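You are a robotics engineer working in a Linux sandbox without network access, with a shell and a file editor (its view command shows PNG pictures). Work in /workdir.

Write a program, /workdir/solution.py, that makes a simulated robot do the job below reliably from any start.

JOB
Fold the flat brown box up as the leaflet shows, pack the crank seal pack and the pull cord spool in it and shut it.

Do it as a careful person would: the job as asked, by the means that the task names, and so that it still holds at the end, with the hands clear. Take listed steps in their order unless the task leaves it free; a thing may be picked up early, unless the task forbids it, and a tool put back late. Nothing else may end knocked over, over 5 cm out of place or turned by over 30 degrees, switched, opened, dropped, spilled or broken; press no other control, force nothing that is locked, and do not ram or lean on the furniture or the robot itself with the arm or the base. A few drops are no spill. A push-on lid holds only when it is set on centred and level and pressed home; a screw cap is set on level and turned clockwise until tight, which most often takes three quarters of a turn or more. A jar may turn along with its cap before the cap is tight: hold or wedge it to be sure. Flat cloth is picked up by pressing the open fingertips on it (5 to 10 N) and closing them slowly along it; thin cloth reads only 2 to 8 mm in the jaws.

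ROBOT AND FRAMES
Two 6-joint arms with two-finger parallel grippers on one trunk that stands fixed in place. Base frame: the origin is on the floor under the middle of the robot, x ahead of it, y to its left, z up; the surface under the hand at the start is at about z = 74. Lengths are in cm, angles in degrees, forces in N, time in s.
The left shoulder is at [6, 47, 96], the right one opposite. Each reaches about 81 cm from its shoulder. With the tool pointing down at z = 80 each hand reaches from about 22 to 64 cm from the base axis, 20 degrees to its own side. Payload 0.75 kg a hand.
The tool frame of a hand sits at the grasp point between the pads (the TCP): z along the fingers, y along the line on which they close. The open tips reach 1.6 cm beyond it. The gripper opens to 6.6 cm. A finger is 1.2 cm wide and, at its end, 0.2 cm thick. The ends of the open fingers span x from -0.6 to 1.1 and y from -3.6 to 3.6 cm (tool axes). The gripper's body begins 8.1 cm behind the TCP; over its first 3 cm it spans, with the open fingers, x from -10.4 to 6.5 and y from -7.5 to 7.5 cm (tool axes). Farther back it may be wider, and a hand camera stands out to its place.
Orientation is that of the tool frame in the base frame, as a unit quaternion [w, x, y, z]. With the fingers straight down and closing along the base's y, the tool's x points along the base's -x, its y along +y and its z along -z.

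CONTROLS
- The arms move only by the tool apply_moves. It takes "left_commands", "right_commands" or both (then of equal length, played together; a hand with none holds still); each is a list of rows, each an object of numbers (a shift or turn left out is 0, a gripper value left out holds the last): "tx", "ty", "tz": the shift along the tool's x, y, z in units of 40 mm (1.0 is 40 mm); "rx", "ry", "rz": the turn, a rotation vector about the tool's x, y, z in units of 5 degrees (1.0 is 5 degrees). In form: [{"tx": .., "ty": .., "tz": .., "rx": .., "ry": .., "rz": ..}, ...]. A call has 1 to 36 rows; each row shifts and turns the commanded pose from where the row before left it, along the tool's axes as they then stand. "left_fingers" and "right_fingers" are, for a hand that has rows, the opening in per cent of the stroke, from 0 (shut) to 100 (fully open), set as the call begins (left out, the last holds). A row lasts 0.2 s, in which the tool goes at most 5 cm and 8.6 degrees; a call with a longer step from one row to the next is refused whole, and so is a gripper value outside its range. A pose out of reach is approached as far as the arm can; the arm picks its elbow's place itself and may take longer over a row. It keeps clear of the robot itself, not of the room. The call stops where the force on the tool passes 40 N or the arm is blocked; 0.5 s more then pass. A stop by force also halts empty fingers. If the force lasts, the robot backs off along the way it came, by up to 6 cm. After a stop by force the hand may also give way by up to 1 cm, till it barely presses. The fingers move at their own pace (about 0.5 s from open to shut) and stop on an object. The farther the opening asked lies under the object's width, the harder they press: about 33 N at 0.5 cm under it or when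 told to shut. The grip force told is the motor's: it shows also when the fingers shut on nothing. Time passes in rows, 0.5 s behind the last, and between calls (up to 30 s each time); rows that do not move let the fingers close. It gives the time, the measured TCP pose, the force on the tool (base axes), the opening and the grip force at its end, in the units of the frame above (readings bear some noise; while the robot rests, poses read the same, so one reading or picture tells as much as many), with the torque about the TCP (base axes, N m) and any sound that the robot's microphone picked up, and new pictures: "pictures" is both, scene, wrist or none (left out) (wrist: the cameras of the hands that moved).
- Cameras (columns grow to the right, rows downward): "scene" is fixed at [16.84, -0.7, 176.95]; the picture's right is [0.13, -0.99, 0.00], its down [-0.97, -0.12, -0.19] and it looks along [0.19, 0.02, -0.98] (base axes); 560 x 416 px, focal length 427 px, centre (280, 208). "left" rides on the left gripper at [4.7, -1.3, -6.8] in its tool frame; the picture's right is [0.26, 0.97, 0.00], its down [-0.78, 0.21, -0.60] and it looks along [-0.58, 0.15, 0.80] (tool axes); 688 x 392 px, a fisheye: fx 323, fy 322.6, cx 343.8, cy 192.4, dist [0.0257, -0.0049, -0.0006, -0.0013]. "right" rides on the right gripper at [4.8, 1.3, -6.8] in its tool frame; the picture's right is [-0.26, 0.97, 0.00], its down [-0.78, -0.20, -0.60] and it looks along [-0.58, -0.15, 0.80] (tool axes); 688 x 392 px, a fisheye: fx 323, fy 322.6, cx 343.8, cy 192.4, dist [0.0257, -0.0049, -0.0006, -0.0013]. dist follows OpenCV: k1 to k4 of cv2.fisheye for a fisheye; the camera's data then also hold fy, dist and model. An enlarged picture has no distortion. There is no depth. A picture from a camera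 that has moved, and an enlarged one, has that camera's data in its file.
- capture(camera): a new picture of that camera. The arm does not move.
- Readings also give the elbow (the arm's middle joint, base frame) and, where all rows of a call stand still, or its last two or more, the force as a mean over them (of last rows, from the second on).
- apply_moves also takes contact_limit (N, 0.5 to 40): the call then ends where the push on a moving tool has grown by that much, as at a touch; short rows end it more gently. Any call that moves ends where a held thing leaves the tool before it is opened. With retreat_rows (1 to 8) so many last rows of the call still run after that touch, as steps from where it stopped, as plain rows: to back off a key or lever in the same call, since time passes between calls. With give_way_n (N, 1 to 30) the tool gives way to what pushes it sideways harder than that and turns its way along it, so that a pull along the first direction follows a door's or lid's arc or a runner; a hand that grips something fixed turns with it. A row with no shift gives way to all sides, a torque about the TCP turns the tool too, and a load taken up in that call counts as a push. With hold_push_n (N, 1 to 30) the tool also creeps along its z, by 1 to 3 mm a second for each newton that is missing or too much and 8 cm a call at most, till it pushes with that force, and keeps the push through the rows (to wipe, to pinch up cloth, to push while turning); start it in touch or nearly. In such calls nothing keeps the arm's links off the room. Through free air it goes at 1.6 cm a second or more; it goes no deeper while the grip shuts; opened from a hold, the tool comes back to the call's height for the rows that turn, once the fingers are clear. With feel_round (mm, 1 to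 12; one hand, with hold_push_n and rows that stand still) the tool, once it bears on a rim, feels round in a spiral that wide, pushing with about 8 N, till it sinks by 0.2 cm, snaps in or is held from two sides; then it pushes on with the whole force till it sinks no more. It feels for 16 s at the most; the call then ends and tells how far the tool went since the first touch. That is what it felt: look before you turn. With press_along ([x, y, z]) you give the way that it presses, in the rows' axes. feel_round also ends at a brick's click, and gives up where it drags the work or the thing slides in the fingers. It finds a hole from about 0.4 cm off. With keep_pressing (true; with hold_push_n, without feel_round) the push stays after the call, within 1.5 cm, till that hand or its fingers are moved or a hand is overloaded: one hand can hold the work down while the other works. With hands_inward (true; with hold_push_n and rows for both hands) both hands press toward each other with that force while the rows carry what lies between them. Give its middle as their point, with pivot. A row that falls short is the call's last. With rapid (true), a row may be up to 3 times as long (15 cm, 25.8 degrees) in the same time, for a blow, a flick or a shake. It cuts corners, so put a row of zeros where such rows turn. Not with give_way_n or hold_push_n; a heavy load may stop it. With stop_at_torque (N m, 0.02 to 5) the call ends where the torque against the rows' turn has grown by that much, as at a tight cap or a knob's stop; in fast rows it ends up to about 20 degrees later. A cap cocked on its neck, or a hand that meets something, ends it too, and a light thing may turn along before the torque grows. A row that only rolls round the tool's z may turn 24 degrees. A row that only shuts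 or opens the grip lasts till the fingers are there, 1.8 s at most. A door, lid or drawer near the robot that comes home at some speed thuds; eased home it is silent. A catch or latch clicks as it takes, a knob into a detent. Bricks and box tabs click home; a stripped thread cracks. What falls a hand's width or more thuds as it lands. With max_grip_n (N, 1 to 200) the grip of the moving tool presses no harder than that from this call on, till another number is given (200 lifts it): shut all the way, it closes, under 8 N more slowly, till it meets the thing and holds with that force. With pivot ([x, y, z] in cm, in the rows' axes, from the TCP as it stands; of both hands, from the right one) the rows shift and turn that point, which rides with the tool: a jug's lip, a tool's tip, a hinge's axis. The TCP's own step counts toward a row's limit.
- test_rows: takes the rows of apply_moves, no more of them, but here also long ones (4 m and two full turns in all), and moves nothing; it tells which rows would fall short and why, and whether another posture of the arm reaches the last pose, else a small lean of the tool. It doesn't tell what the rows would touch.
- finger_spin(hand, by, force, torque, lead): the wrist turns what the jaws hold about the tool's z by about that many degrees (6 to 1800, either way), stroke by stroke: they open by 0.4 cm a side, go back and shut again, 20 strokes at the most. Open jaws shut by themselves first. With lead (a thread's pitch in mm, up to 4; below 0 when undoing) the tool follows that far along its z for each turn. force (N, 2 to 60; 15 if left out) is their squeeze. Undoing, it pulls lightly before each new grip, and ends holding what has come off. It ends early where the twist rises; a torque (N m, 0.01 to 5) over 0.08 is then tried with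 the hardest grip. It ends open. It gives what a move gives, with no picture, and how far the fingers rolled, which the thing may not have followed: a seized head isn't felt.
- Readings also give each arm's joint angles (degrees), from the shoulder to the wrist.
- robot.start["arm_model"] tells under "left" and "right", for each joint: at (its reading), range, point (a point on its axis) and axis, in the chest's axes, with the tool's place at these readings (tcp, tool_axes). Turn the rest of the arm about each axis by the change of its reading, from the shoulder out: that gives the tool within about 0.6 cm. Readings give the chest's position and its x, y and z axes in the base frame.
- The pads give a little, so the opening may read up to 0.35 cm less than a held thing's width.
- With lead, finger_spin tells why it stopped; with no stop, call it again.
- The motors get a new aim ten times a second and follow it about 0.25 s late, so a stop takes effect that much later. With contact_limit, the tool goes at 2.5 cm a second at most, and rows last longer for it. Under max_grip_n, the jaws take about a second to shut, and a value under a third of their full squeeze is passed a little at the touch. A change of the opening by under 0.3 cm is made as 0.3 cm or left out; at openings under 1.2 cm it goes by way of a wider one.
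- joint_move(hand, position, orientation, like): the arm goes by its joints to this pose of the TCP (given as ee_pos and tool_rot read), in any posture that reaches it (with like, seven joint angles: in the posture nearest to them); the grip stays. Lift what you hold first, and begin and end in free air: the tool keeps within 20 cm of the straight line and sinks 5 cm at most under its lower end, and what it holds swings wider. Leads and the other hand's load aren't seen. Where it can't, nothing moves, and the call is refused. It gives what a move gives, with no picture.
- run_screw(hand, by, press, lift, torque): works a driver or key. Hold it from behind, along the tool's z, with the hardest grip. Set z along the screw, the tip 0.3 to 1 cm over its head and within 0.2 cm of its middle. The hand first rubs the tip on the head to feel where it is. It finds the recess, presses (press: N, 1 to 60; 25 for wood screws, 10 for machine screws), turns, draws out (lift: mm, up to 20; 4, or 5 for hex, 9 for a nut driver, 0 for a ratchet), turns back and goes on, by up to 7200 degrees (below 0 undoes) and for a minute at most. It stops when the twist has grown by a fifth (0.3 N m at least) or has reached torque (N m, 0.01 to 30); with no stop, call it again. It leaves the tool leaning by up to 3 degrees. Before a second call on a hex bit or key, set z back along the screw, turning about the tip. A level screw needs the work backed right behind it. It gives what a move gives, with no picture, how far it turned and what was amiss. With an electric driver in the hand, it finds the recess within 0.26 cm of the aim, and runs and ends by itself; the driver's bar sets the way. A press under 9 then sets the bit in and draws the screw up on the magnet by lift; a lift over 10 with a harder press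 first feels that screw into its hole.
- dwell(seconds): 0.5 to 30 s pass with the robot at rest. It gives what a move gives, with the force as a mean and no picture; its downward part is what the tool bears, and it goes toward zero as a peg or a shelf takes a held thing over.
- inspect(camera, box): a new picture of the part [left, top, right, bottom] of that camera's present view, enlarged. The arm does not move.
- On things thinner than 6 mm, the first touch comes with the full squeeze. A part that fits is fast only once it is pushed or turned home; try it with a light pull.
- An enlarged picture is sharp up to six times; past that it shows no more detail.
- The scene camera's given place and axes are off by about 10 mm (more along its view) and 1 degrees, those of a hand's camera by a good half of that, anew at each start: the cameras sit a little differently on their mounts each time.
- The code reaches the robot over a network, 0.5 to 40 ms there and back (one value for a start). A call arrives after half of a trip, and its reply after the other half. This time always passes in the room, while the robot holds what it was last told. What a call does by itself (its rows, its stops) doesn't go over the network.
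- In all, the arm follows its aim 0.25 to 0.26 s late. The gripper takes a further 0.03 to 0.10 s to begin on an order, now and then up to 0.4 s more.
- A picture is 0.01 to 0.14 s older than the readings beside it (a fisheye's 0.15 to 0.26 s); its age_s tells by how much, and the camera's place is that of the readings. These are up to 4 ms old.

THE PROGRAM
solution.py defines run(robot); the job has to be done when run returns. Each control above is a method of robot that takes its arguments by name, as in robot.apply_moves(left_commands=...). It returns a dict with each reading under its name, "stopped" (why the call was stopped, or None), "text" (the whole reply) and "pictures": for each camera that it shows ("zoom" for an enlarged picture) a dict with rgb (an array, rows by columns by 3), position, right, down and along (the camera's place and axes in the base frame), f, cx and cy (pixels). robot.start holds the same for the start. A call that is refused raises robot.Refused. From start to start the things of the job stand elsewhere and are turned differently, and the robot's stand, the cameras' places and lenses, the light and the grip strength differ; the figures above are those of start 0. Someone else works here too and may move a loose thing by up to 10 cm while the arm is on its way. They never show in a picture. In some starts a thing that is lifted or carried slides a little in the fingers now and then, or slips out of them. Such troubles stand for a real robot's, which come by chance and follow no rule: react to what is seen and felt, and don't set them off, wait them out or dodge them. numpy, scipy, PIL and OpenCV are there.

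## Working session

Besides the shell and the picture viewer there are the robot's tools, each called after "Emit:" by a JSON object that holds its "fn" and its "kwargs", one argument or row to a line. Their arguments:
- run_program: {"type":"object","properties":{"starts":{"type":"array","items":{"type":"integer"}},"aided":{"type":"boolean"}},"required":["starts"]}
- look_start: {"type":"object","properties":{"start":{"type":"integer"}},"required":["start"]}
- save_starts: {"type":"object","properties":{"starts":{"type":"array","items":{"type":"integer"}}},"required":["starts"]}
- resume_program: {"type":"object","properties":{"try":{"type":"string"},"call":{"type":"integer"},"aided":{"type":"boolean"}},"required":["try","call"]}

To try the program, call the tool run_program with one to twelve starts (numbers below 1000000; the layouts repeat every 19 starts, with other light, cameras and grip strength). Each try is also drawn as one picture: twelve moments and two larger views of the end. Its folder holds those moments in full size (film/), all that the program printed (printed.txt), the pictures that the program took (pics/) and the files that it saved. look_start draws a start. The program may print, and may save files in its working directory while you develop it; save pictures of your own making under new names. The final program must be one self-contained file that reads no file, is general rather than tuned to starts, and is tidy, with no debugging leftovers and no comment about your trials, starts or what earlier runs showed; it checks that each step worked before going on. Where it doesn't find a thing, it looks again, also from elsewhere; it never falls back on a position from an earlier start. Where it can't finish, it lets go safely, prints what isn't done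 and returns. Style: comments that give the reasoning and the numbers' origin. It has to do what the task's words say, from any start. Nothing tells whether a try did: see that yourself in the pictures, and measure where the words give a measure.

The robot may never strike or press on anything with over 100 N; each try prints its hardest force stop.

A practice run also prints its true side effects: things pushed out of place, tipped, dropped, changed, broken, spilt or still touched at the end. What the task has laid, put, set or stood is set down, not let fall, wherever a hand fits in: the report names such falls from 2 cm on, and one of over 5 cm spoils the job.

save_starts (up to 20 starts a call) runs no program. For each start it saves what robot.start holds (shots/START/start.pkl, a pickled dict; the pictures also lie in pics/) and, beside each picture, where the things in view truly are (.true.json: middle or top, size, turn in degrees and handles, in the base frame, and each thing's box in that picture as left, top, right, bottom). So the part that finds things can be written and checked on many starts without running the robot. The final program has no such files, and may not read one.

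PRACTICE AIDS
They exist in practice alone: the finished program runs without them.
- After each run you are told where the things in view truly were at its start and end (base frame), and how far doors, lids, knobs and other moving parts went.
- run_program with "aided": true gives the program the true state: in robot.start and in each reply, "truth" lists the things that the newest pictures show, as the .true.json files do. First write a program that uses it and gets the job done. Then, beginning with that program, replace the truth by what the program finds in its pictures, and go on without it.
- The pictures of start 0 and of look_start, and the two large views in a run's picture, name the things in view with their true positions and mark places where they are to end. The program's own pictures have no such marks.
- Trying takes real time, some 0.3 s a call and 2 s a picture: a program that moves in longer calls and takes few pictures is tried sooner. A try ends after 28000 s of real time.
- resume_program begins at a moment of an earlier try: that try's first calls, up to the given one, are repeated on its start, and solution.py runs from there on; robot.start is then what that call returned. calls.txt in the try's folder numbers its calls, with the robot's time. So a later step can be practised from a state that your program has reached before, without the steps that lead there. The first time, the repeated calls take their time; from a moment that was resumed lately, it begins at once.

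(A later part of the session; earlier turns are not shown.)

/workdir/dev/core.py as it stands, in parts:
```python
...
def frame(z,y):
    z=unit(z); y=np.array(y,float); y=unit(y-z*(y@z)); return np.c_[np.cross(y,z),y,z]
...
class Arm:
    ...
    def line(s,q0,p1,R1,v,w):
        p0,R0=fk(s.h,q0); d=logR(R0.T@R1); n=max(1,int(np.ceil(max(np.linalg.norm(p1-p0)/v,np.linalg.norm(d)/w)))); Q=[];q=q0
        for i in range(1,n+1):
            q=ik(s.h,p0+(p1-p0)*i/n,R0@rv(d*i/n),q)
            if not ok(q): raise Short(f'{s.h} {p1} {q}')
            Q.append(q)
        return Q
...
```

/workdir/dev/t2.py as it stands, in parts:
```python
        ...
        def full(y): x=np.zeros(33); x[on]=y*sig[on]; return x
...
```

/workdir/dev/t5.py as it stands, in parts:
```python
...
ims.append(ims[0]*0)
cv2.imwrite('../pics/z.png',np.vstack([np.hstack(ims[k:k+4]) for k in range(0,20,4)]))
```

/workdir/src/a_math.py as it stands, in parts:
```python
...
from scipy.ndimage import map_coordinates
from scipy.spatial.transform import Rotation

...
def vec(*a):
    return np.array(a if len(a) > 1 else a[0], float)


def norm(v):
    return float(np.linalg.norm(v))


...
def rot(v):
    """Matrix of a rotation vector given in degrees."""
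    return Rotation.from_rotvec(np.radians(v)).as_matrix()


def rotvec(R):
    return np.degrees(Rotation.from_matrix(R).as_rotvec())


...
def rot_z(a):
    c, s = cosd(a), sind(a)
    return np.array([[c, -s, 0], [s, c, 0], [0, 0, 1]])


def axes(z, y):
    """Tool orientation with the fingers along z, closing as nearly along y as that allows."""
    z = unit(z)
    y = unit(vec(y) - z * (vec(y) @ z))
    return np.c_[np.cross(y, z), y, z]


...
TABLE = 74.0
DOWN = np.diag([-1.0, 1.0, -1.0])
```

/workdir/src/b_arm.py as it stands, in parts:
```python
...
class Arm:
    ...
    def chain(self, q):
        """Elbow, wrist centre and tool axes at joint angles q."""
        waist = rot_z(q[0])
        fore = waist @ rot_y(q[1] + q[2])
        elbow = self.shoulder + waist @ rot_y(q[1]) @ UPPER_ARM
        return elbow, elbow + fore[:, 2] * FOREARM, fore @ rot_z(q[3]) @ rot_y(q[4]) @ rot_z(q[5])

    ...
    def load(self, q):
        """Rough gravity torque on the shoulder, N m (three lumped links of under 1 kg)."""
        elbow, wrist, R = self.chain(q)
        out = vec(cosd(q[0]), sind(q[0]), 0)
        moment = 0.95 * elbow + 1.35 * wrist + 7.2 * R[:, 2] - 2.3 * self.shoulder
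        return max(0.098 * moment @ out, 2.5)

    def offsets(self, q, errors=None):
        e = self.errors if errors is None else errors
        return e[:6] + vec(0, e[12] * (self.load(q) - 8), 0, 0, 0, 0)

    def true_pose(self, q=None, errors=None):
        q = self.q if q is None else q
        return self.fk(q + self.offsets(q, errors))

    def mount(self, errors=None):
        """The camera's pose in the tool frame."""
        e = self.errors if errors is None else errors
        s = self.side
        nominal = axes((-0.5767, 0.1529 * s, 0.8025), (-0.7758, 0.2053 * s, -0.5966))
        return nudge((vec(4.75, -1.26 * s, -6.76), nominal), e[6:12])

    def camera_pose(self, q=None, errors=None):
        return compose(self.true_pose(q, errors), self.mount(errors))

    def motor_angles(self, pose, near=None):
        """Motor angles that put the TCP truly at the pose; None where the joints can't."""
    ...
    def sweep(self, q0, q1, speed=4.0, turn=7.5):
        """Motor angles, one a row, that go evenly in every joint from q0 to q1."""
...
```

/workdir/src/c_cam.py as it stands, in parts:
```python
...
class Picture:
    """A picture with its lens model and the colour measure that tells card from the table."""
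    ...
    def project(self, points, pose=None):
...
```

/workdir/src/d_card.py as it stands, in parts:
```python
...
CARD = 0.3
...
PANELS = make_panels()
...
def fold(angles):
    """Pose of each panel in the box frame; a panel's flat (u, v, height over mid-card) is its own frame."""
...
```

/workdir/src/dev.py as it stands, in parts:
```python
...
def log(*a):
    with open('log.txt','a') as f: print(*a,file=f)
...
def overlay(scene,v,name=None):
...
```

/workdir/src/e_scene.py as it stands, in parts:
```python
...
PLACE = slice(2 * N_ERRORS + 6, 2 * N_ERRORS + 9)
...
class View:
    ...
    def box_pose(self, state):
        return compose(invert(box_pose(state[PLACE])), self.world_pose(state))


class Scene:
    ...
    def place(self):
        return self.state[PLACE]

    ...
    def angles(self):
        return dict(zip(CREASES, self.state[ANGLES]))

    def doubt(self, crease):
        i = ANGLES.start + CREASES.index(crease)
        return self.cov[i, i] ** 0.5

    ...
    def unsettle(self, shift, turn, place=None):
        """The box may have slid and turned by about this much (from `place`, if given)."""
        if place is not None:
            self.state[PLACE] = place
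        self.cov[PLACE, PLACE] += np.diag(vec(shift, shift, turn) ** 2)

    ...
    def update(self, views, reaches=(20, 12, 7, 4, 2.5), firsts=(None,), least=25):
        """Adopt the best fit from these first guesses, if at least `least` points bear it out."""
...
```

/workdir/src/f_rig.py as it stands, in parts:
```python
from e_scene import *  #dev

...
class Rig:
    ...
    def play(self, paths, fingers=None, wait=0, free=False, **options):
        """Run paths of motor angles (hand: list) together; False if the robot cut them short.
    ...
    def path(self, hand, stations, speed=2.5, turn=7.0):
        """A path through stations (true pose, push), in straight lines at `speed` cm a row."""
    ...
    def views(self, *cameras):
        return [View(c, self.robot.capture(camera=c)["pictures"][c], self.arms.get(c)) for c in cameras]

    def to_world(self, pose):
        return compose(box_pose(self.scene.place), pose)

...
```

Emit:
{"fn": "resume_program", "kwargs": {
  "try": "012_start1",
  "call": 20,
  "aided": true
}}

```text
start 1: the program ran to its end; ended at 52 s after 16 calls; force stops 0; side effects: pb is still touched; picture: runs/015_start1/film.png
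truly, at the start (base frame, cm): flat brown box middle [32.0, 11.5, 74.1], turned 2.0 degrees; crank seal pack middle [30.2, -30.9, 74.9], turned -1.0 degrees; flat brown box inside top [32.0, 11.6, 74.3], turned 2.0 degrees; pull cord spool middle [34.4, -18.1, 75.0], turned -73.0 degrees; flat brown box front wall middle [32.4, 0.9, 74.1], turned to -0.0 degrees (shut 90.0, open 0.0); flat brown box wall top middle [32.4, -2.3, 74.1], turned to -0.0 degrees (shut 90.0, open 0.0); flat brown box left front ear middle [20.8, 0.9, 74.1], turned to -0.0 degrees (shut 90.0, open 0.0); flat brown box left side middle [20.5, 11.1, 74.1], turned to -0.0 degrees (shut 90.0, open 0.0); flat brown box inner wall middle [32.5, -5.5, 74.1], turned to -0.0 degrees (shut 90.0, open 0.0); flat brown box right front ear middle [43.9, 1.5, 74.1], turned to -0.0 degrees (shut 90.0, open 0.0); flat brown box right side middle [43.6, 11.8, 74.1], turned to -0.0 degrees (shut 90.0, open 0.0); flat brown box back wall middle [31.7, 22.0, 74.1], turned to -0.0 degrees (shut 90.0, open 0.0); flat brown box left back ear middle [20.2, 21.4, 74.1], turned to 0.0 degrees (shut 90.0, open 0.0); flat brown box right back ear middle [43.3, 22.1, 74.1], turned to 0.0 degrees (shut 90.0, open 0.0); flat brown box lid middle [31.4, 32.1, 74.1], turned to 0.0 degrees (shut 90.0, open 0.0); flat brown box left lid wing middle [21.0, 32.1, 74.1], turned to 0.0 degrees (shut 90.0, open 0.0)
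truly, at the end (base frame, cm): flat brown box middle [30.2, 10.9, 74.1], turned 6.0 degrees; crank seal pack middle [30.2, -30.9, 74.9], turned -1.0 degrees; flat brown box inside top [30.2, 11.1, 74.3], turned 6.0 degrees; flat brown box front wall middle [31.4, 0.4, 74.2], turned to 0.1 degrees (shut 90.0, open 0.0); flat brown box right side middle [41.7, 12.1, 74.5], turned to 6.9 degrees (shut 90.0, open 0.0); flat brown box wall top middle [31.7, -2.8, 74.2], turned to -0.0 degrees (shut 90.0, open 0.0); flat brown box right front ear middle [42.8, 1.9, 74.5], turned to 0.1 degrees (shut 90.0, open 0.0); flat brown box left front ear middle [19.9, -0.6, 74.2], turned to 0.2 degrees (shut 90.0, open 0.0); flat brown box left side middle [18.7, 9.6, 74.2], turned to 0.1 degrees (shut 90.0, open 0.0); flat brown box inner wall middle [32.1, -6.0, 74.2], turned to -0.0 degrees (shut 90.0, open 0.0); flat brown box right back ear middle [40.6, 22.3, 74.5], turned to 0.2 degrees (shut 90.0, open 0.0); flat brown box back wall middle [29.1, 21.4, 74.1], turned to 0.0 degrees (shut 90.0, open 0.0); flat brown box left back ear middle [17.6, 19.8, 74.2], turned to 0.0 degrees (shut 90.0, open 0.0); flat brown box right lid wing middle [38.3, 32.9, 74.2], turned to 0.1 degrees (shut 90.0, open 0.0); flat brown box lid middle [28.0, 31.4, 74.1], turned to -0.0 degrees (shut 90.0, open 0.0); flat brown box left lid wing middle [17.6, 30.6, 74.2], turned to 0.1 degrees (shut 90.0, open 0.0)
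truly, parts that move: flat brown box front wall turns from 90 (shut) to 0 (open) degrees: -0 at the start, -0 to 0.1 on the way, 0.1 at the end; flat brown box wall top turns from 90 (shut) to 0 (open) degrees: -0 at the start, -0 to -0 on the way, -0 at the end; flat brown box left front ear turns from 90 (shut) to 0 (open) degrees: -0 at the start, -0 to 0.2 on the way, 0.2 at the end; flat brown box left side turns from 90 (shut) to 0 (open) degrees: -0 at the start, -0 to 0.1 on the way, 0.1 at the end; flat brown box inner wall turns from 90 (shut) to 0 (open) degrees: -0 at the start, -0 to -0 on the way, -0 at the end; flat brown box right front ear turns from 90 (shut) to 0 (open) degrees: -0 at the start, -0 to 0.1 on the way, 0.1 at the end; flat brown box right side turns from 90 (shut) to 0 (open) degrees: -0 at the start, -0 to 26.2 on the way, 6.9 at the end; flat brown box back wall turns from 90 (shut) to 0 (open) degrees: -0 at the start, -0 to -0 on the way, 0 at the end
```

```bash
cd /workdir; cut -c1-230 runs/015_start1/log.txt
```

```text
#2 t30.5 L[15.2  3.   3. ] e[ 0.11 -0.04  0.03] F[-1  1 -5] o0.0
#3 t32.2 L[11.64 -0.95  1.98] e[-0.13  0.01 -0.02] F[-7  8  1] o6.6 R[-3.  -4.   0.5] e[ 0.22 -0.1   0.03] F[ 7 16 24] o0.0
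#4 t33.8 L[11.64 -0.95  0.63] e[ 0.09 -0.35  0.19] F[ 1 -1  2] o6.6
#5 t36.1 L[11.14 -0.95  0.53] e[-0.2  -0.15 -0.03] F[25 -5 10] o6.6 R[-3.  -4.   0.5] e[ 0.33 -0.31  0.02] F[-7  5  9] o0.0
TRUTH push ([32.0, 11.2, 74.1], 2.0, 0) {}
#6 t37.1 L[11.06 -0.95  0.98] e[-0.93  0.1  -0.23] F[22 -2 -4] o6.6 R[-3.  -4.   0.5] e[ 0.5  -0.51  0.05] F[-7  3 12] o0.0
TRUTH 5 ([31.2, 11.1, 74.1], 4.0, 0) {'+side': 1.6}
#7 t38.0 L[11.   -0.95  1.47] e[-1.05  0.14 -0.5 ] F[21 -2 -4] o6.6 R[-3.  -4.   0.5] e[ 0.57 -0.55  0.05] F[-8  3 11] o0.0
TRUTH 10 ([31.0, 11.1, 74.1], 4.0, 0) {'+side': 4.0}
#8 t39.0 L[10.89 -0.95  1.96] e[-1.08  0.22 -0.48] F[20 -4 -3] o6.6 R[-3.  -4.   0.5] e[ 0.57 -0.56  0.05] F[-9  2 12] o0.0
TRUTH 15 ([30.9, 11.0, 74.1], 4.0, 0) {'+side': 9.0}
#9 t39.9 L[10.74 -0.95  2.43] e[-1.17  0.37 -0.69] F[18  0 -3] o6.6 R[-3.  -4.   0.5] e[ 0.54 -0.6   0.03] F[-8  2 13] o0.0
TRUTH 20 ([30.8, 11.0, 74.1], 5.0, 0) {'+side': 11.5}
#10 t40.8 L[10.55 -0.95  2.89] e[-1.18  0.43 -0.93] F[20 -3 -4] o6.6 R[-3.  -4.   0.5] e[ 0.6  -0.64  0.02] F[-8  2 12] o0.0
TRUTH 25 ([30.6, 11.0, 74.1], 5.0, 0) {'+side': 13.8}
#11 t41.8 L[10.32 -0.95  3.33] e[-1.18  0.56 -1.05] F[17  0 -2] o6.6 R[-3.  -4.   0.5] e[ 0.6  -0.65  0.02] F[-7  3 12] o0.0
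TRUTH 30 ([30.4, 10.9, 74.1], 6.0, 0) {'+side': 16.8}
#12 t42.7 L[10.05 -0.95  3.75] e[-1.15  0.57 -1.05] F[20 -3 -1] o6.6 R[-3.  -4.   0.5] e[ 0.6  -0.66  0.01] F[-7  2 11] o0.0
TRUTH 35 ([30.3, 10.9, 74.1], 6.0, 0) {'+side': 21.0}
#13 t43.6 L[ 9.75 -0.95  4.15] e[-1.09  0.57 -0.97] F[21 -4  0] o6.6 R[-3.  -4.   0.5] e[ 0.61 -0.67  0.01] F[-8  1 11] o0.0
TRUTH 40 ([30.3, 10.9, 74.1], 6.0, 0) {'+side': 26.0}
TRUTH 40 ([30.3, 10.9, 74.1], 6.0, 0) {'+side': 26.2}
#15 t46.4 L[11.53 -0.95  4.79] e[-0.12  0.05 -0.18] F[-7  6  0] o6.6 R[-3.  -4.   0.5] e[ 0.63 -0.71 -0.  ] F[ 6  3 28] o0.0
TRUTH off ([30.2, 10.9, 74.1], 6.0, 0) {'+side': 6.9}
TRUTH 5s ([30.2, 10.9, 74.1], 6.0, 0) {'+side': 6.9}
SAVED e at call 17
```

```bash
cd /workdir
ls shots/6 shots/6/pics; python3 - <<'E'
import json,glob
for s in range(19):
    T={}
    for f in glob.glob(f'/workdir/shots/{s}/pics/*.true.json'):
        d=json.load(open(f)); d=d if isinstance(d,list) else d.get('things',d)
        for t in d: T[t['name']]=t
    o=[]
    for k in ('flat brown box','crank seal pack','pull cord spool','leaflet'):
        t=T.get(k); o.append('%s %s'%(t.get('centre',[0,0])[:2],t.get('yaw')) if t else '-')
    print(s,' | '.join(o),[k for k in T if not k.startswith(('flat','crank','pull','leaf','goal'))])
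E
```

```text
shots/6:
pics
start.pkl

shots/6/pics:
000_left.json
000_left.png
000_left.true.json
000_right.json
000_right.png
000_right.true.json
000_scene.json
000_scene.png
000_scene.true.json
0 [31.1, 10.9] -3.0 | [32.3, -23.6] -144.0 | [52.4, -24.4] -159.0 | - []
1 [32.0, 11.5] 2.0 | [30.2, -30.9] -1.0 | [34.4, -18.1] -73.0 | - []
2 [44.1, 25.6] 21.0 | [28.1, -4.4] 32.0 | [52.5, -3.3] 89.0 | - []
3 [30.8, 4.0] 22.0 | [26.7, -27.8] 113.0 | [47.9, -21.7] 159.0 | - []
4 [33.0, 7.2] 9.0 | [44.0, -25.8] 48.0 | [31.3, -23.2] 32.0 | - []
5 [37.3, 10.1] -1.0 | [42.9, -27.1] 149.0 | [41.2, -16.9] -87.0 | - []
6 [28.7, 2.8] -16.0 | [52.1, -11.7] 59.0 | [45.9, -24.3] 31.0 | - []
7 [39.4, 12.2] 11.0 | [49.7, -25.6] -62.0 | [38.9, -16.1] 154.0 | - []
8 [28.1, 8.7] -37.0 | [34.2, -18.2] -53.0 | [47.6, -17.6] 134.0 | [68.4, 24.4] -102.0 []
9 [34.0, -1.9] -17.0 | [52.0, -24.9] -6.0 | [25.4, -29.8] -65.0 | - []
10 [47.7, 7.9] -23.0 | [43.1, -22.4] 102.0 | [54.1, -19.8] 163.0 | - []
11 [35.0, 1.1] 30.0 | [30.7, -30.8] -128.0 | [56.2, -28.8] -178.0 | - []
12 [38.0, 4.9] 31.0 | [41.0, -20.0] -10.0 | [46.1, -29.5] -60.0 | - []
13 [42.2, 2.8] 15.0 | [49.2, -23.1] -154.0 | [30.8, -18.2] -35.0 | - []
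14 [26.8, 15.3] 3.0 | [44.5, -11.4] 90.0 | [51.0, 2.1] 105.0 | [62.8, 30.6] -77.0 []
15 [42.8, 15.9] 21.0 | [39.6, -17.5] -28.0 | [53.0, -13.1] 128.0 | - []
16 [36.3, 8.7] 24.0 | [26.2, -19.9] 95.0 | [31.7, -31.3] -26.0 | - []
17 [37.0, 15.9] 20.0 | [30.3, -18.8] 41.0 | [44.1, -12.3] -17.0 | - []
18 [28.3, -0.2] -16.0 | [28.8, -37.7] 62.0 | [48.5, -20.9] -107.0 | [64.2, 6.3] -93.0 []
```

```bash
cd /workdir; python3 - <<'E'
import sys,pickle
sys.path.insert(0,'src')
import dev
from f_rig import *
ims=[]
for s in range(19):
    st=pickle.load(open(f'shots/{s}/start.pkl','rb')); p=Picture(st['pictures']['scene'])
    x,y=np.meshgrid(np.arange(90,5,-.45),np.arange(70,-60,-.45),indexing='ij')
    px=p.project(np.stack([x,y,x*0+74],-1)).astype('f4')
    im=cv2.remap(np.asarray(st['pictures']['scene']['rgb']),px[...,0],px[...,1],cv2.INTER_LINEAR)
    for gx in (18,50): cv2.line(im,(0,int((90-gx)/.45)),(400,int((90-gx)/.45)),(255,0,0),1)
    cv2.line(im,(int(70/.45),0),(int(70/.45),300),(255,0,0),1)
    cv2.putText(im,str(s),(3,15),0,.5,(255,255,0),2); ims.append(im)
ims.append(ims[0]*0)
cv2.imwrite('pics/z.png',np.vstack([np.hstack(ims[i:i+5]) for i in range(0,20,5)])[...,::-1])
E
```

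```text
(no output)
```

View /workdir/pics/z.png

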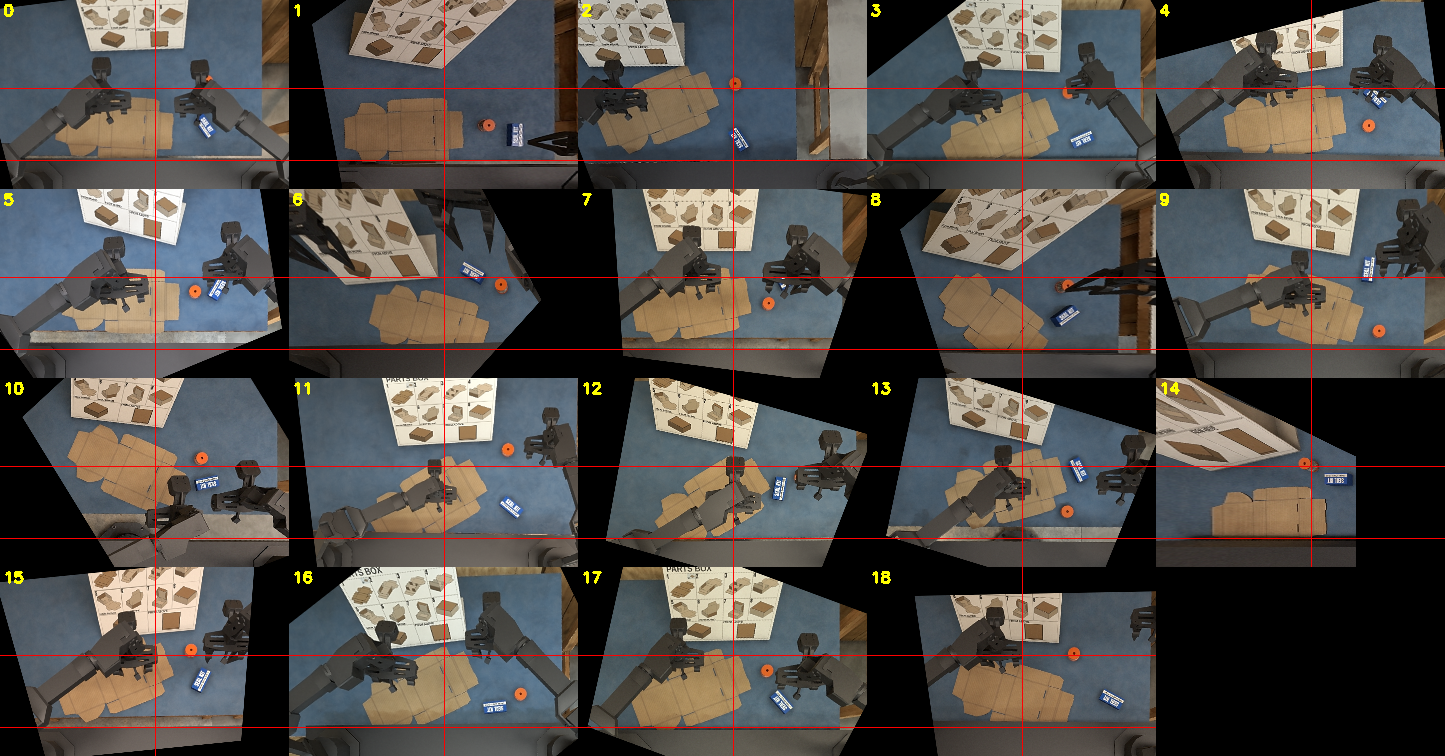

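```bash
cd /workdir; cat > solution.py <<'E'
import sys
sys.path.insert(0,'/workdir/src')
import dev
from f_rig import *
def run(robot):
    rig=load(robot,'007_start1/cal'); L,R=rig.arms['left'],rig.arms['right']
    out=[]
    rig.play({'left':L.sweep(L.goal,L.motor_angles((vec(35,30,105),DOWN))),'right':R.sweep(R.goal,R.motor_angles((vec(35,-25,100),DOWN)))})
    # right hand as the model, left camera looks at it
    Rl=axes((0,-1,-.1),(0,0,1))
    cam=L.mount(); want=axes((0,-1,0),(0,0,-1))@rot_z(90); Rl=want@cam[1].T
    for ro in (0,180,90,-90):
        Rl=axes((0,-1,0),(0,0,-1))@rot_z(ro)@cam[1].T; q=L.motor_angles((vec(36,16,96)-Rl@cam[0],Rl)); log(ro,q)
        if q is not None: break
    rig.play({'left':L.sweep(L.goal,q)})
    for ro,op in ((0,6.6),(45,6.6),(90,6.6),(135,6.6),(180,6.6),(90,0),(0,0)):
        q=R.motor_angles((vec(36,-14,86),rot_z(ro-0)@DOWN)); log(ro,q)
        if q is None: continue
        rig.play({'right':R.sweep(R.goal,q)},fingers={'right':op})
        r=robot.capture(camera='left'); out.append((r['pictures']['left'],L.camera_pose(),R.true_pose(),R.opening,R.chain(R.q+R.offsets(R.q))))
    import pickle; pickle.dump(out,open('hand.pkl','wb'))
    # where the robot refuses to go near its plate
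    for ro in (0,90,180):
      for z in (76,80,84):
        res=[]
        for x in (30,28,26,24,22,20,18,16):
            R1=rot_z(ro)@DOWN; p,Rc=R.command; sh=Rc.T@(vec(x,-14,z)-p); tu=rotvec(Rc.T@R1)
            up=Rc.T@(vec(36,-14,95)-p)
            rows=[dict(zip(('tx','ty','tz','rx','ry','rz'),map(float,np.r_[up/4,tu/5])))]
            a=R1.T@(vec(x,-14,95)-vec(36,-14,95)); b=R1.T@vec(0,0,z-95)
            rows+=[dict(zip(('tx','ty','tz'),map(float,a/4))),dict(zip(('tx','ty','tz'),map(float,b/4)))]
            t=robot.test_rows(right_commands=rows)['text']; res.append((x,t[:150]))
        log(ro,z,*[f'\n   {r}' for r in res])
E
```

```text
(no output)
```

Emit:
{"fn": "resume_program", "kwargs": {
  "try": "007_start1",
  "call": 15
}}

```text
start 1: the program ran to its end; ended at 49 s after 88 calls; force stops 0; side effects: none; picture: runs/016_start1/film.png
truly, at the start (base frame, cm): flat brown box middle [32.0, 11.5, 74.1], turned 2.0 degrees; crank seal pack middle [30.2, -30.9, 74.9], turned -1.0 degrees; flat brown box inside top [32.0, 11.6, 74.3], turned 2.0 degrees; pull cord spool middle [34.4, -18.1, 75.0], turned -73.0 degrees; flat brown box front wall middle [32.4, 0.9, 74.1], turned to -0.0 degrees (shut 90.0, open 0.0); flat brown box wall top middle [32.4, -2.3, 74.1], turned to -0.0 degrees (shut 90.0, open 0.0); flat brown box left front ear middle [20.8, 0.9, 74.1], turned to -0.0 degrees (shut 90.0, open 0.0); flat brown box left side middle [20.5, 11.1, 74.1], turned to -0.0 degrees (shut 90.0, open 0.0); flat brown box inner wall middle [32.5, -5.5, 74.1], turned to -0.0 degrees (shut 90.0, open 0.0); flat brown box right front ear middle [43.9, 1.5, 74.1], turned to -0.0 degrees (shut 90.0, open 0.0); flat brown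 box right side middle [43.6, 11.8, 74.1], turned to -0.0 degrees (shut 90.0, open 0.0); flat brown box back wall middle [31.7, 22.0, 74.1], turned to -0.0 degrees (shut 90.0, open 0.0); flat brown box left back ear middle [20.2, 21.4, 74.1], turned to 0.0 degrees (shut 90.0, open 0.0); flat brown box right back ear middle [43.3, 22.1, 74.1], turned to 0.0 degrees (shut 90.0, open 0.0); flat brown box lid middle [31.4, 32.1, 74.1], turned to 0.0 degrees (shut 90.0, open 0.0); flat brown box left lid wing middle [21.0, 32.1, 74.1], turned to 0.0 degrees (shut 90.0, open 0.0)
truly, at the end (base frame, cm): flat brown box middle [32.0, 11.5, 74.1], turned 2.0 degrees; crank seal pack middle [30.2, -30.9, 74.9], turned -1.0 degrees; flat brown box inside top [32.0, 11.6, 74.3], turned 2.0 degrees; pull cord spool middle [34.4, -18.1, 75.0], turned -73.0 degrees; flat brown box inner wall middle [32.5, -5.5, 74.1], turned to -0.0 degrees (shut 90.0, open 0.0); flat brown box wall top middle [32.4, -2.3, 74.1], turned to -0.0 degrees (shut 90.0, open 0.0); flat brown box front wall middle [32.4, 0.9, 74.1], turned to -0.0 degrees (shut 90.0, open 0.0); flat brown box right front ear middle [43.9, 1.5, 74.1], turned to -0.0 degrees (shut 90.0, open 0.0); flat brown box right side middle [43.6, 11.8, 74.1], turned to -0.0 degrees (shut 90.0, open 0.0); flat brown box left front ear middle [20.8, 0.9, 74.1], turned to -0.0 degrees (shut 90.0, open 0.0); flat brown box back wall middle [31.7, 22.0, 74.1], turned to -0.0 degrees (shut 90.0, open 0.0); flat brown box left side middle [20.5, 11.1, 74.1], turned to -0.0 degrees (shut 90.0, open 0.0); flat brown box right back ear middle [43.3, 22.1, 74.1], turned to 0.0 degrees (shut 90.0, open 0.0); flat brown box left back ear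 middle [20.2, 21.4, 74.1], turned to 0.0 degrees (shut 90.0, open 0.0); flat brown box lid middle [31.4, 32.1, 74.1], turned to 0.0 degrees (shut 90.0, open 0.0); flat brown box right lid wing middle [41.8, 32.7, 74.1], turned to 0.0 degrees (shut 90.0, open 0.0)
truly, parts that move: flat brown box front wall turns from 90 (shut) to 0 (open) degrees: -0 at the start, -0 to -0 on the way, -0 at the end; flat brown box wall top turns from 90 (shut) to 0 (open) degrees: -0 at the start, -0 to -0 on the way, -0 at the end; flat brown box left front ear turns from 90 (shut) to 0 (open) degrees: -0 at the start, -0 to -0 on the way, -0 at the end; flat brown box left side turns from 90 (shut) to 0 (open) degrees: -0 at the start, -0 to -0 on the way, -0 at the end; flat brown box inner wall turns from 90 (shut) to 0 (open) degrees: -0 at the start, -0 to -0 on the way, -0 at the end; flat brown box right front ear turns from 90 (shut) to 0 (open) degrees: -0 at the start, -0 to -0 on the way, -0 at the end; flat brown box right side turns from 90 (shut) to 0 (open) degrees: -0 at the start, -0 to -0 on the way, -0 at the end; flat brown box back wall turns from 90 (shut) to 0 (open) degrees: -0 at the start, -0 to -0 on the way, -0 at the end
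```

```bash
cd /workdir; cut -c1-170 runs/016_start1/log.txt | grep -v '^#' | head -24
```

```text
0 [ -37.28   47.11  109.2  -140.69  110.12   -5.17]
0 [46.67 24.95 94.02  2.37 61.54 51.33]
45 [46.67 24.95 94.02  2.37 61.54  6.33]
90 [ 46.67  24.95  94.02   2.37  61.54 -38.67]
135 [ 46.67  24.95  94.02   2.37  61.54 -83.67]
180 [  46.67   24.95   94.02    2.37   61.54 -128.67]
90 [ 46.67  24.95  94.02   2.37  61.54 -38.67]
0 [46.67 24.95 94.02  2.37 61.54 51.33]
0 76 
   (30, 'every row is in reach') 
   (28, 'every row is in reach') 
   (26, 'every row is in reach') 
   (24, 'every row is in reach') 
   (22, "right hand would fall short: row 3 (row 3: the arm would meet the robot's body; short by 0.3 cm and 0.0 degrees; no clear posture reaches the last pos") 
   (20, "right hand would fall short: row 3 (row 3: the arm would meet the robot's body; short by 2.6 cm and 0.0 degrees; no clear posture reaches the last pos") 
   (18, "right hand would fall short: row 3 (row 3: the arm would meet the robot's body; short by 9.0 cm and 0.0 degrees; no clear posture reaches the last pos") 
   (16, "right hand would fall short: row 3 (row 3: the arm would meet the robot's body; short by 9.0 cm and 0.0 degrees; no clear posture reaches the last pos")
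0 80 
   (30, 'every row is in reach') 
   (28, 'every row is in reach') 
   (26, 'every row is in reach') 
   (24, 'every row is in reach') 
   (22, 'every row is in reach') 
   (20, 'every row is in reach') 
```

```bash
cd /workdir; python3 - <<'E'
import re
for l in open('runs/016_start1/log.txt'):
    if re.match(r'^\d+ \d+ $',l.rstrip('\n')): print('\n',l.strip(),end=': ')
    m=re.search(r"\((\d+), .*?row (\d).*short by ([\d.]+)",l)
    if m: print(m.groups(),end=' ')
E
cat > dev/hand.py <<'E'
import sys,pickle
sys.path.insert(0,'/workdir/src')
import dev
from f_rig import *
D=pickle.load(open('/workdir/runs/016_start1/hand.pkl','rb')); ims=[]
for k in (0,1,2,4,5,6):
    d,cp,(p,R),op,ch=D[k]; P=Picture(d)
    # plane through the tool axis facing the camera, in tool coordinates
    c=R.T@(cp[0]-p); ax=0 if abs(c[1])>abs(c[0]) else 1
    a,z=np.meshgrid(np.arange(-14,14,.06),np.arange(-26,3,.06)); pts=np.zeros(a.shape+(3,)); pts[...,ax]=a; pts[...,2]=z
    px=P.project(p+pts@R.T,cp).astype('f4'); im=cv2.remap((255*(np.asarray(d['rgb'])/255)**.55).astype('u1'),px[...,0],px[...,1],cv2.INTER_CUBIC)
    for g in range(-10,15,5): cv2.line(im,(int((g+14)/.06),0),(int((g+14)/.06),999),(255,0,0),1)
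    for g in range(-25,3,5): cv2.line(im,(0,int((g+26)/.06)),(999,int((g+26)/.06)),(255,0,0),1)
    cv2.putText(im,'%s cam %s'%('xy'[ax],np.round(c)),(3,15),0,.5,(0,255,0),1); ims.append(im)
cv2.imwrite('/workdir/pics/z.png',np.vstack([np.hstack(ims[:3]),np.hstack(ims[3:])])[...,::-1])
E
python3 dev/hand.py
```

```text
 0 76: ('22', '3', '0.3') ('20', '3', '2.6') ('18', '3', '9.0') ('16', '3', '9.0') 
 0 80: ('18', '3', '4.9') ('16', '3', '5.1') 
 0 84: ('18', '3', '0.9') ('16', '3', '1.1') 
 90 76: ('20', '3', '1.8') ('18', '3', '7.3') ('16', '3', '8.8') 
 90 80: ('18', '3', '3.3') ('16', '3', '4.7') 
 90 84: ('16', '3', '0.8') 
 180 76: ('30', '1', '2.7') ('28', '1', '2.7') ('26', '1', '2.7') ('24', '1', '2.7') ('22', '1', '2.7') ('20', '1', '2.7') ('18', '1', '2.7') ('16', '1', '2.7') 
 180 80: ('30', '1', '2.7') ('28', '1', '2.7') ('26', '1', '2.7') ('24', '1', '2.7') ('22', '1', '2.7') ('20', '1', '2.7') ('18', '1', '2.7') ('16', '1', '2.7') 
 180 84: ('30', '1', '2.7') ('28', '1', '2.7') ('26', '1', '2.7') ('24', '1', '2.7') ('22', '1', '2.7') ('20', '1', '2.7') ('18', '1', '2.7') ('16', '1', '2.7') 
```

View /workdir/pics/z.png

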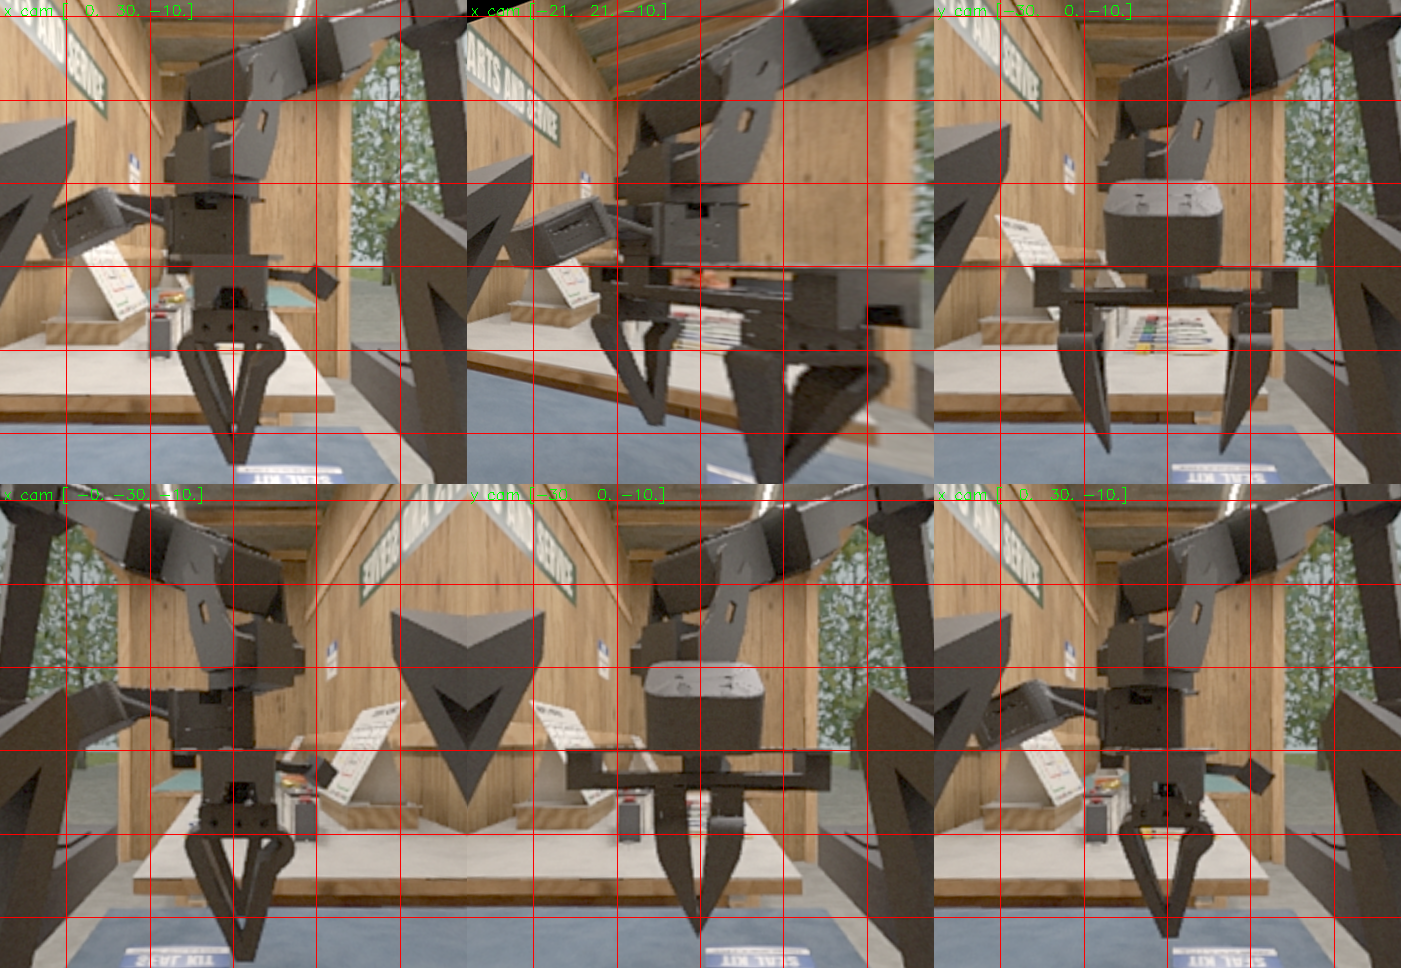

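```bash
cd /workdir
cat > src/e_room.py <<'E'
from e_scene import *  #dev


# ---------------------------------------------------------------- keeping clear

def finger_points(opening, depths):
    """Points on the four long edges of both fingers, so far behind their ends (tool frame)."""
    d = vec(depths)[:, None]
    x = np.hstack([-0.08 - 0.353 * d, 0.9 + 0.208 * d])
    y = opening / 2 + np.hstack([0.096 * d, 0.256 + 0.41 * d])
    return np.array([(x[k, i], s * y[k, j], 1.6 - d[k, 0])
                     for k in range(len(d)) for i in (0, 1) for j in (0, 1) for s in (1, -1)])


def hand_balls(side, opening):
    """Balls (x, y, z, radius in the tool frame) that cover a hand behind its fingers' blades."""
    balls = [(x, s * (opening / 2 + 1.5), z, 1.3) for s in (1, -1) for x in (-1.3, 0, 1.5) for z in (-5, -7)]
    balls += [(x, y, -9.1, 1.3) for x in (-0.8, 0.8) for y in np.linspace(-6.5, 6.5, 7)]
    balls += [(5.3, -1.3 * side, -8.3, 1.2), (3.2, -1.3 * side, -9, 1.0)]
    balls += [(-1.2, 0, -12, 3.2), (-5.2, 0, -13, 2.0), (-8.7, 0, -12.3, 3.0), (0, 0, -16.3, 4.2), (0, 0, -20, 3.6)]
    return vec(balls)


def arm_balls(arm, q, opening, blades=True):
    """The hand and forearm at motor angles q as balls in the base frame."""
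    elbow, wrist, R = arm.chain(q + arm.offsets(q))
    balls = hand_balls(arm.side, opening)
    if blades:
        points = finger_points(opening, np.arange(0, 5.7, 0.7))
        balls = np.vstack([balls, np.c_[points, np.zeros(len(points))]])
    balls[:, :3] = wrist + R[:, 2] * HAND + balls[:, :3] @ R.T
    t = np.linspace(0.15, 1, 7)[:, None]
    return np.vstack([balls, np.c_[wrist + t * (elbow - wrist), np.full(7, 3.4)]])


def outline_planes(outline):
    hull = cv2.convexHull(np.float32(outline))[:, 0].astype(float)
    along = np.roll(hull, -1, 0) - hull
    normals = np.c_[along[:, 1], -along[:, 0]] / np.linalg.norm(along, axis=1)[:, None]
    return normals, (normals * hull).sum(1)


PANEL_PLANES = {name: outline_planes(panel[3]) for name, panel in PANELS.items()}


def card_gaps(points, angles):
    """Distance of points (box frame) from each panel's card."""
    gaps = {}
    for name, (p, R) in fold(angles).items():
        local = (points - p) @ R
        normals, offsets = PANEL_PLANES[name]
        beyond = np.maximum((local[:, :2] @ normals.T - offsets).max(1), 0)
        gaps[name] = np.hypot(beyond, np.maximum(np.abs(local[:, 2]) - CARD / 2, 0))
    return gaps


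def ball_gap(a, b):
    return (cdist(a[:, :3], b[:, :3]) - a[:, 3:] - b[:, 3]).min()


def plate_gap(balls):
    """The robot refuses to bring a hand within x < 17.8 and z < 83.4, where its own deck is."""
    dx, dz = balls[:, 0] - 17.9, balls[:, 2] - 83.5
    return (np.where((dx > 0) | (dz > 0), np.hypot(np.maximum(dx, 0), np.maximum(dz, 0)), np.maximum(dx, dz))
            - balls[:, 3]).min()


def attitude(lean_u, lean_v, roll):
    """Fingers down, turned by `roll` about the upright, then leant so that they point toward +u and +v.

    At roll 0 the jaws close along v and the hand's camera is on the -u side.
    """
    return rot((lean_v, -lean_u, 0)) @ rot_z(roll) @ DOWN
E
sed -i 's/^from scipy.spatial.transform/from scipy.spatial.distance import cdist\nfrom scipy.spatial.transform/' src/a_math.py; sed -i 's/from e_scene import/from e_room import/' src/f_rig.py
cat >> src/dev.py <<'E'
def at(rig,tip,att,off=None,F=(0,0,0)):
    from f_rig import attitude,TIP,vec,rot_z
    R=attitude(*att) if len(np.shape(att))==1 else att
    return rig.to_world((vec(tip)-R@(TIP if off is None else vec(off)),R)),rot_z(rig.scene.place[2])@vec(F)
builtins.at=at
def report(rig,hand,pose,op,angles=None,other=None):
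    from f_rig import arm_balls,plate_gap,card_gaps,box_pose,ball_gap,TABLE
    a=rig.arms[hand]; q=a.motor_angles(pose)
    if q is None: return 'NO IK %s'%(a.ik(pose),),None
    b=arm_balls(a,q,op); B=box_pose(rig.scene.place); g=card_gaps((b[:,:3]-B[0])@B[1],angles or rig.scene.angles); body=b[:,3]>0
    gb={k:(v-b[:,3])[body].min() for k,v in g.items()}; gf={k:v[~body].min() for k,v in g.items()}
    k=min(gb,key=gb.get)
    s='q%s plate %.1f table %.1f body %s %.1f blades %s'%(np.round(q).astype(int),plate_gap(b),(b[body,2]-b[body,3]).min()-TABLE,k,gb[k],{k:round(float(v),2) for k,v in gf.items() if v<.5})
    if other is not None: s+=' other %.1f'%ball_gap(b,other)
    return s,b
builtins.report=report
def settruth(rig):
    from f_rig import PLACE
    b=[t for t in rig.reply['truth'] if t['name']=='flat brown box']
    if b: rig.scene.state[PLACE]=[*b[0]['centre'][:2],b[0]['yaw']]
builtins.settruth=settruth
def go(rig,fingers=None,**st):
    P={}
    for h,s in st.items():
        a=rig.arms[h]; q=a.motor_angles(s[0]); assert q is not None,(h,a.ik(s[0])); P[h]=a.sweep(a.goal,q)
    return rig.play(P,fingers=fingers,free=True)
builtins.go=go
def look(rig,*cams,name=None,shift=1,turn=2):
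    rig.scene.unsettle(shift,turn); vs=rig.views(*cams); ok=rig.scene.update(vs); sc=rig.scene
    log('LOOK',ok,sc.place,{k:(round(float(v),1),round(float(sc.doubt(k)),1)) for k,v in sc.angles.items() if abs(v)>1},sum(sc.fitting.values()),sum(sc.due.values()))
    if name:
        for v in vs: overlay(sc,v,name+v.camera)
builtins.look=look
E
cat > dev/d1.py <<'E'
import sys,pickle
sys.path.insert(0,'/workdir/src')
import dev
from f_rig import *
class RB: start=None
rig=load(RB,'007_start1/cal')
rig.scene.state[PLACE]=(36.5,9,0)
A=dict(rig.scene.angles)
print('far'); 
for att,off,op in (((0,-10,0),(.9,0,1.6),0),((-8,-10,-90),(.41,3.3,1.6),6.6),((-8,-10,90),(.41,-3.3,1.6),6.6)):
  for p in ((14.8,3,0),(7.2,3,4.5)):
    s,b=report(rig,'left',at(rig,p,att,off)[0],op); print(att,p,s)
print(report(rig,'right',at(rig,(-3,0,.3),(10,35,0))[0],0,other=b)[0])
print(report(rig,'right',at(rig,(-3,0,.3),(10,35,90))[0],0,other=b)[0])
print('near')
for h,att,off,op in (('right',(0,10,180),(.9,0,1.6),0),('right',(5,10,90),(.41,3.3,1.6),6.6),('right',(5,10,-90),(.41,-3.3,1.6),6.6),('left',(0,-10,180),(.9,0,1.6),0)):
  for p in ((-14.8,-3,0),(-7.2,-3,4.5)):
    s,b=report(rig,h,at(rig,p,att,off)[0],op); print(h,att,p,s)
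E
python3 dev/d1.py
```

```text
far
(0, -10, 0) (14.8, 3, 0) q[-33  56  58 -12  61 -30] plate 23.2 table 4.9 body side+ 4.6 blades {'side+': 0.38}
(0, -10, 0) (7.2, 3, 4.5) q[-38  40  81 -12  53 -34] plate 20.8 table 9.4 body bottom 9.1 blades {}
(-8, -10, -90) (14.8, 3, 0) q[-34  54  61 -17  66  61] plate 23.7 table 4.7 body side+ 5.1 blades {'side+': 0.38}
(-8, -10, -90) (7.2, 3, 4.5) q[-39  38  83 -18  59  57] plate 17.5 table 9.2 body side+ 8.9 blades {}
(-8, -10, 90) (14.8, 3, 0) q[ -33   53   64  -17   65 -119] plate 23.9 table 4.6 body side+ 5.0 blades {'side+': 0.38}
(-8, -10, 90) (7.2, 3, 4.5) q[ -38   37   85  -18   58 -122] plate 17.5 table 9.1 body side+ 8.8 blades {}
q[60 49 80 30 17 40] plate 7.9 table 3.3 body bottom 3.0 blades {'bottom': 0.0} other 3.1
q[ 60  49  80  29  17 -48] plate 6.1 table 3.4 body bottom 3.1 blades {'bottom': 0.0} other 2.6
near
right (0, 10, 180) (-14.8, -3, 0) q[  72   47   76    6   48 -106] plate 0.3 table 4.9 body side- 4.6 blades {'side-': 0.37}
right (0, 10, 180) (-7.2, -3, 4.5) q[  64   48   65    7   59 -113] plate 5.9 table 9.4 body side- 9.1 blades {}
right (5, 10, 90) (-14.8, -3, 0) q[ 70  49  72   0  49 -14] plate -0.6 table 4.9 body side- 5.0 blades {'bottom': 0.19, 'side-': 0.38}
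right (5, 10, 90) (-7.2, -3, 4.5) q[ 62  51  59   2  60 -23] plate 7.6 table 9.4 body side- 9.1 blades {}
right (5, 10, -90) (-14.8, -3, 0) q[ 70  48  75   0  47 165] plate -0.8 table 4.7 body side- 4.9 blades {'bottom': 0.19, 'side-': 0.38}
right (5, 10, -90) (-7.2, -3, 4.5) q[ 62  49  62   2  58 157] plate 7.5 table 9.2 body side- 8.9 blades {}
left (0, -10, 180) (-14.8, -3, 0) q[-67  31 109 -10  31 117] plate 0.3 table 4.9 body side- 4.6 blades {'side-': 0.37}
left (0, -10, 180) (-7.2, -3, 4.5) q[-58  30 100 -10  42 126] plate 5.9 table 9.4 body side- 9.1 blades {}
```

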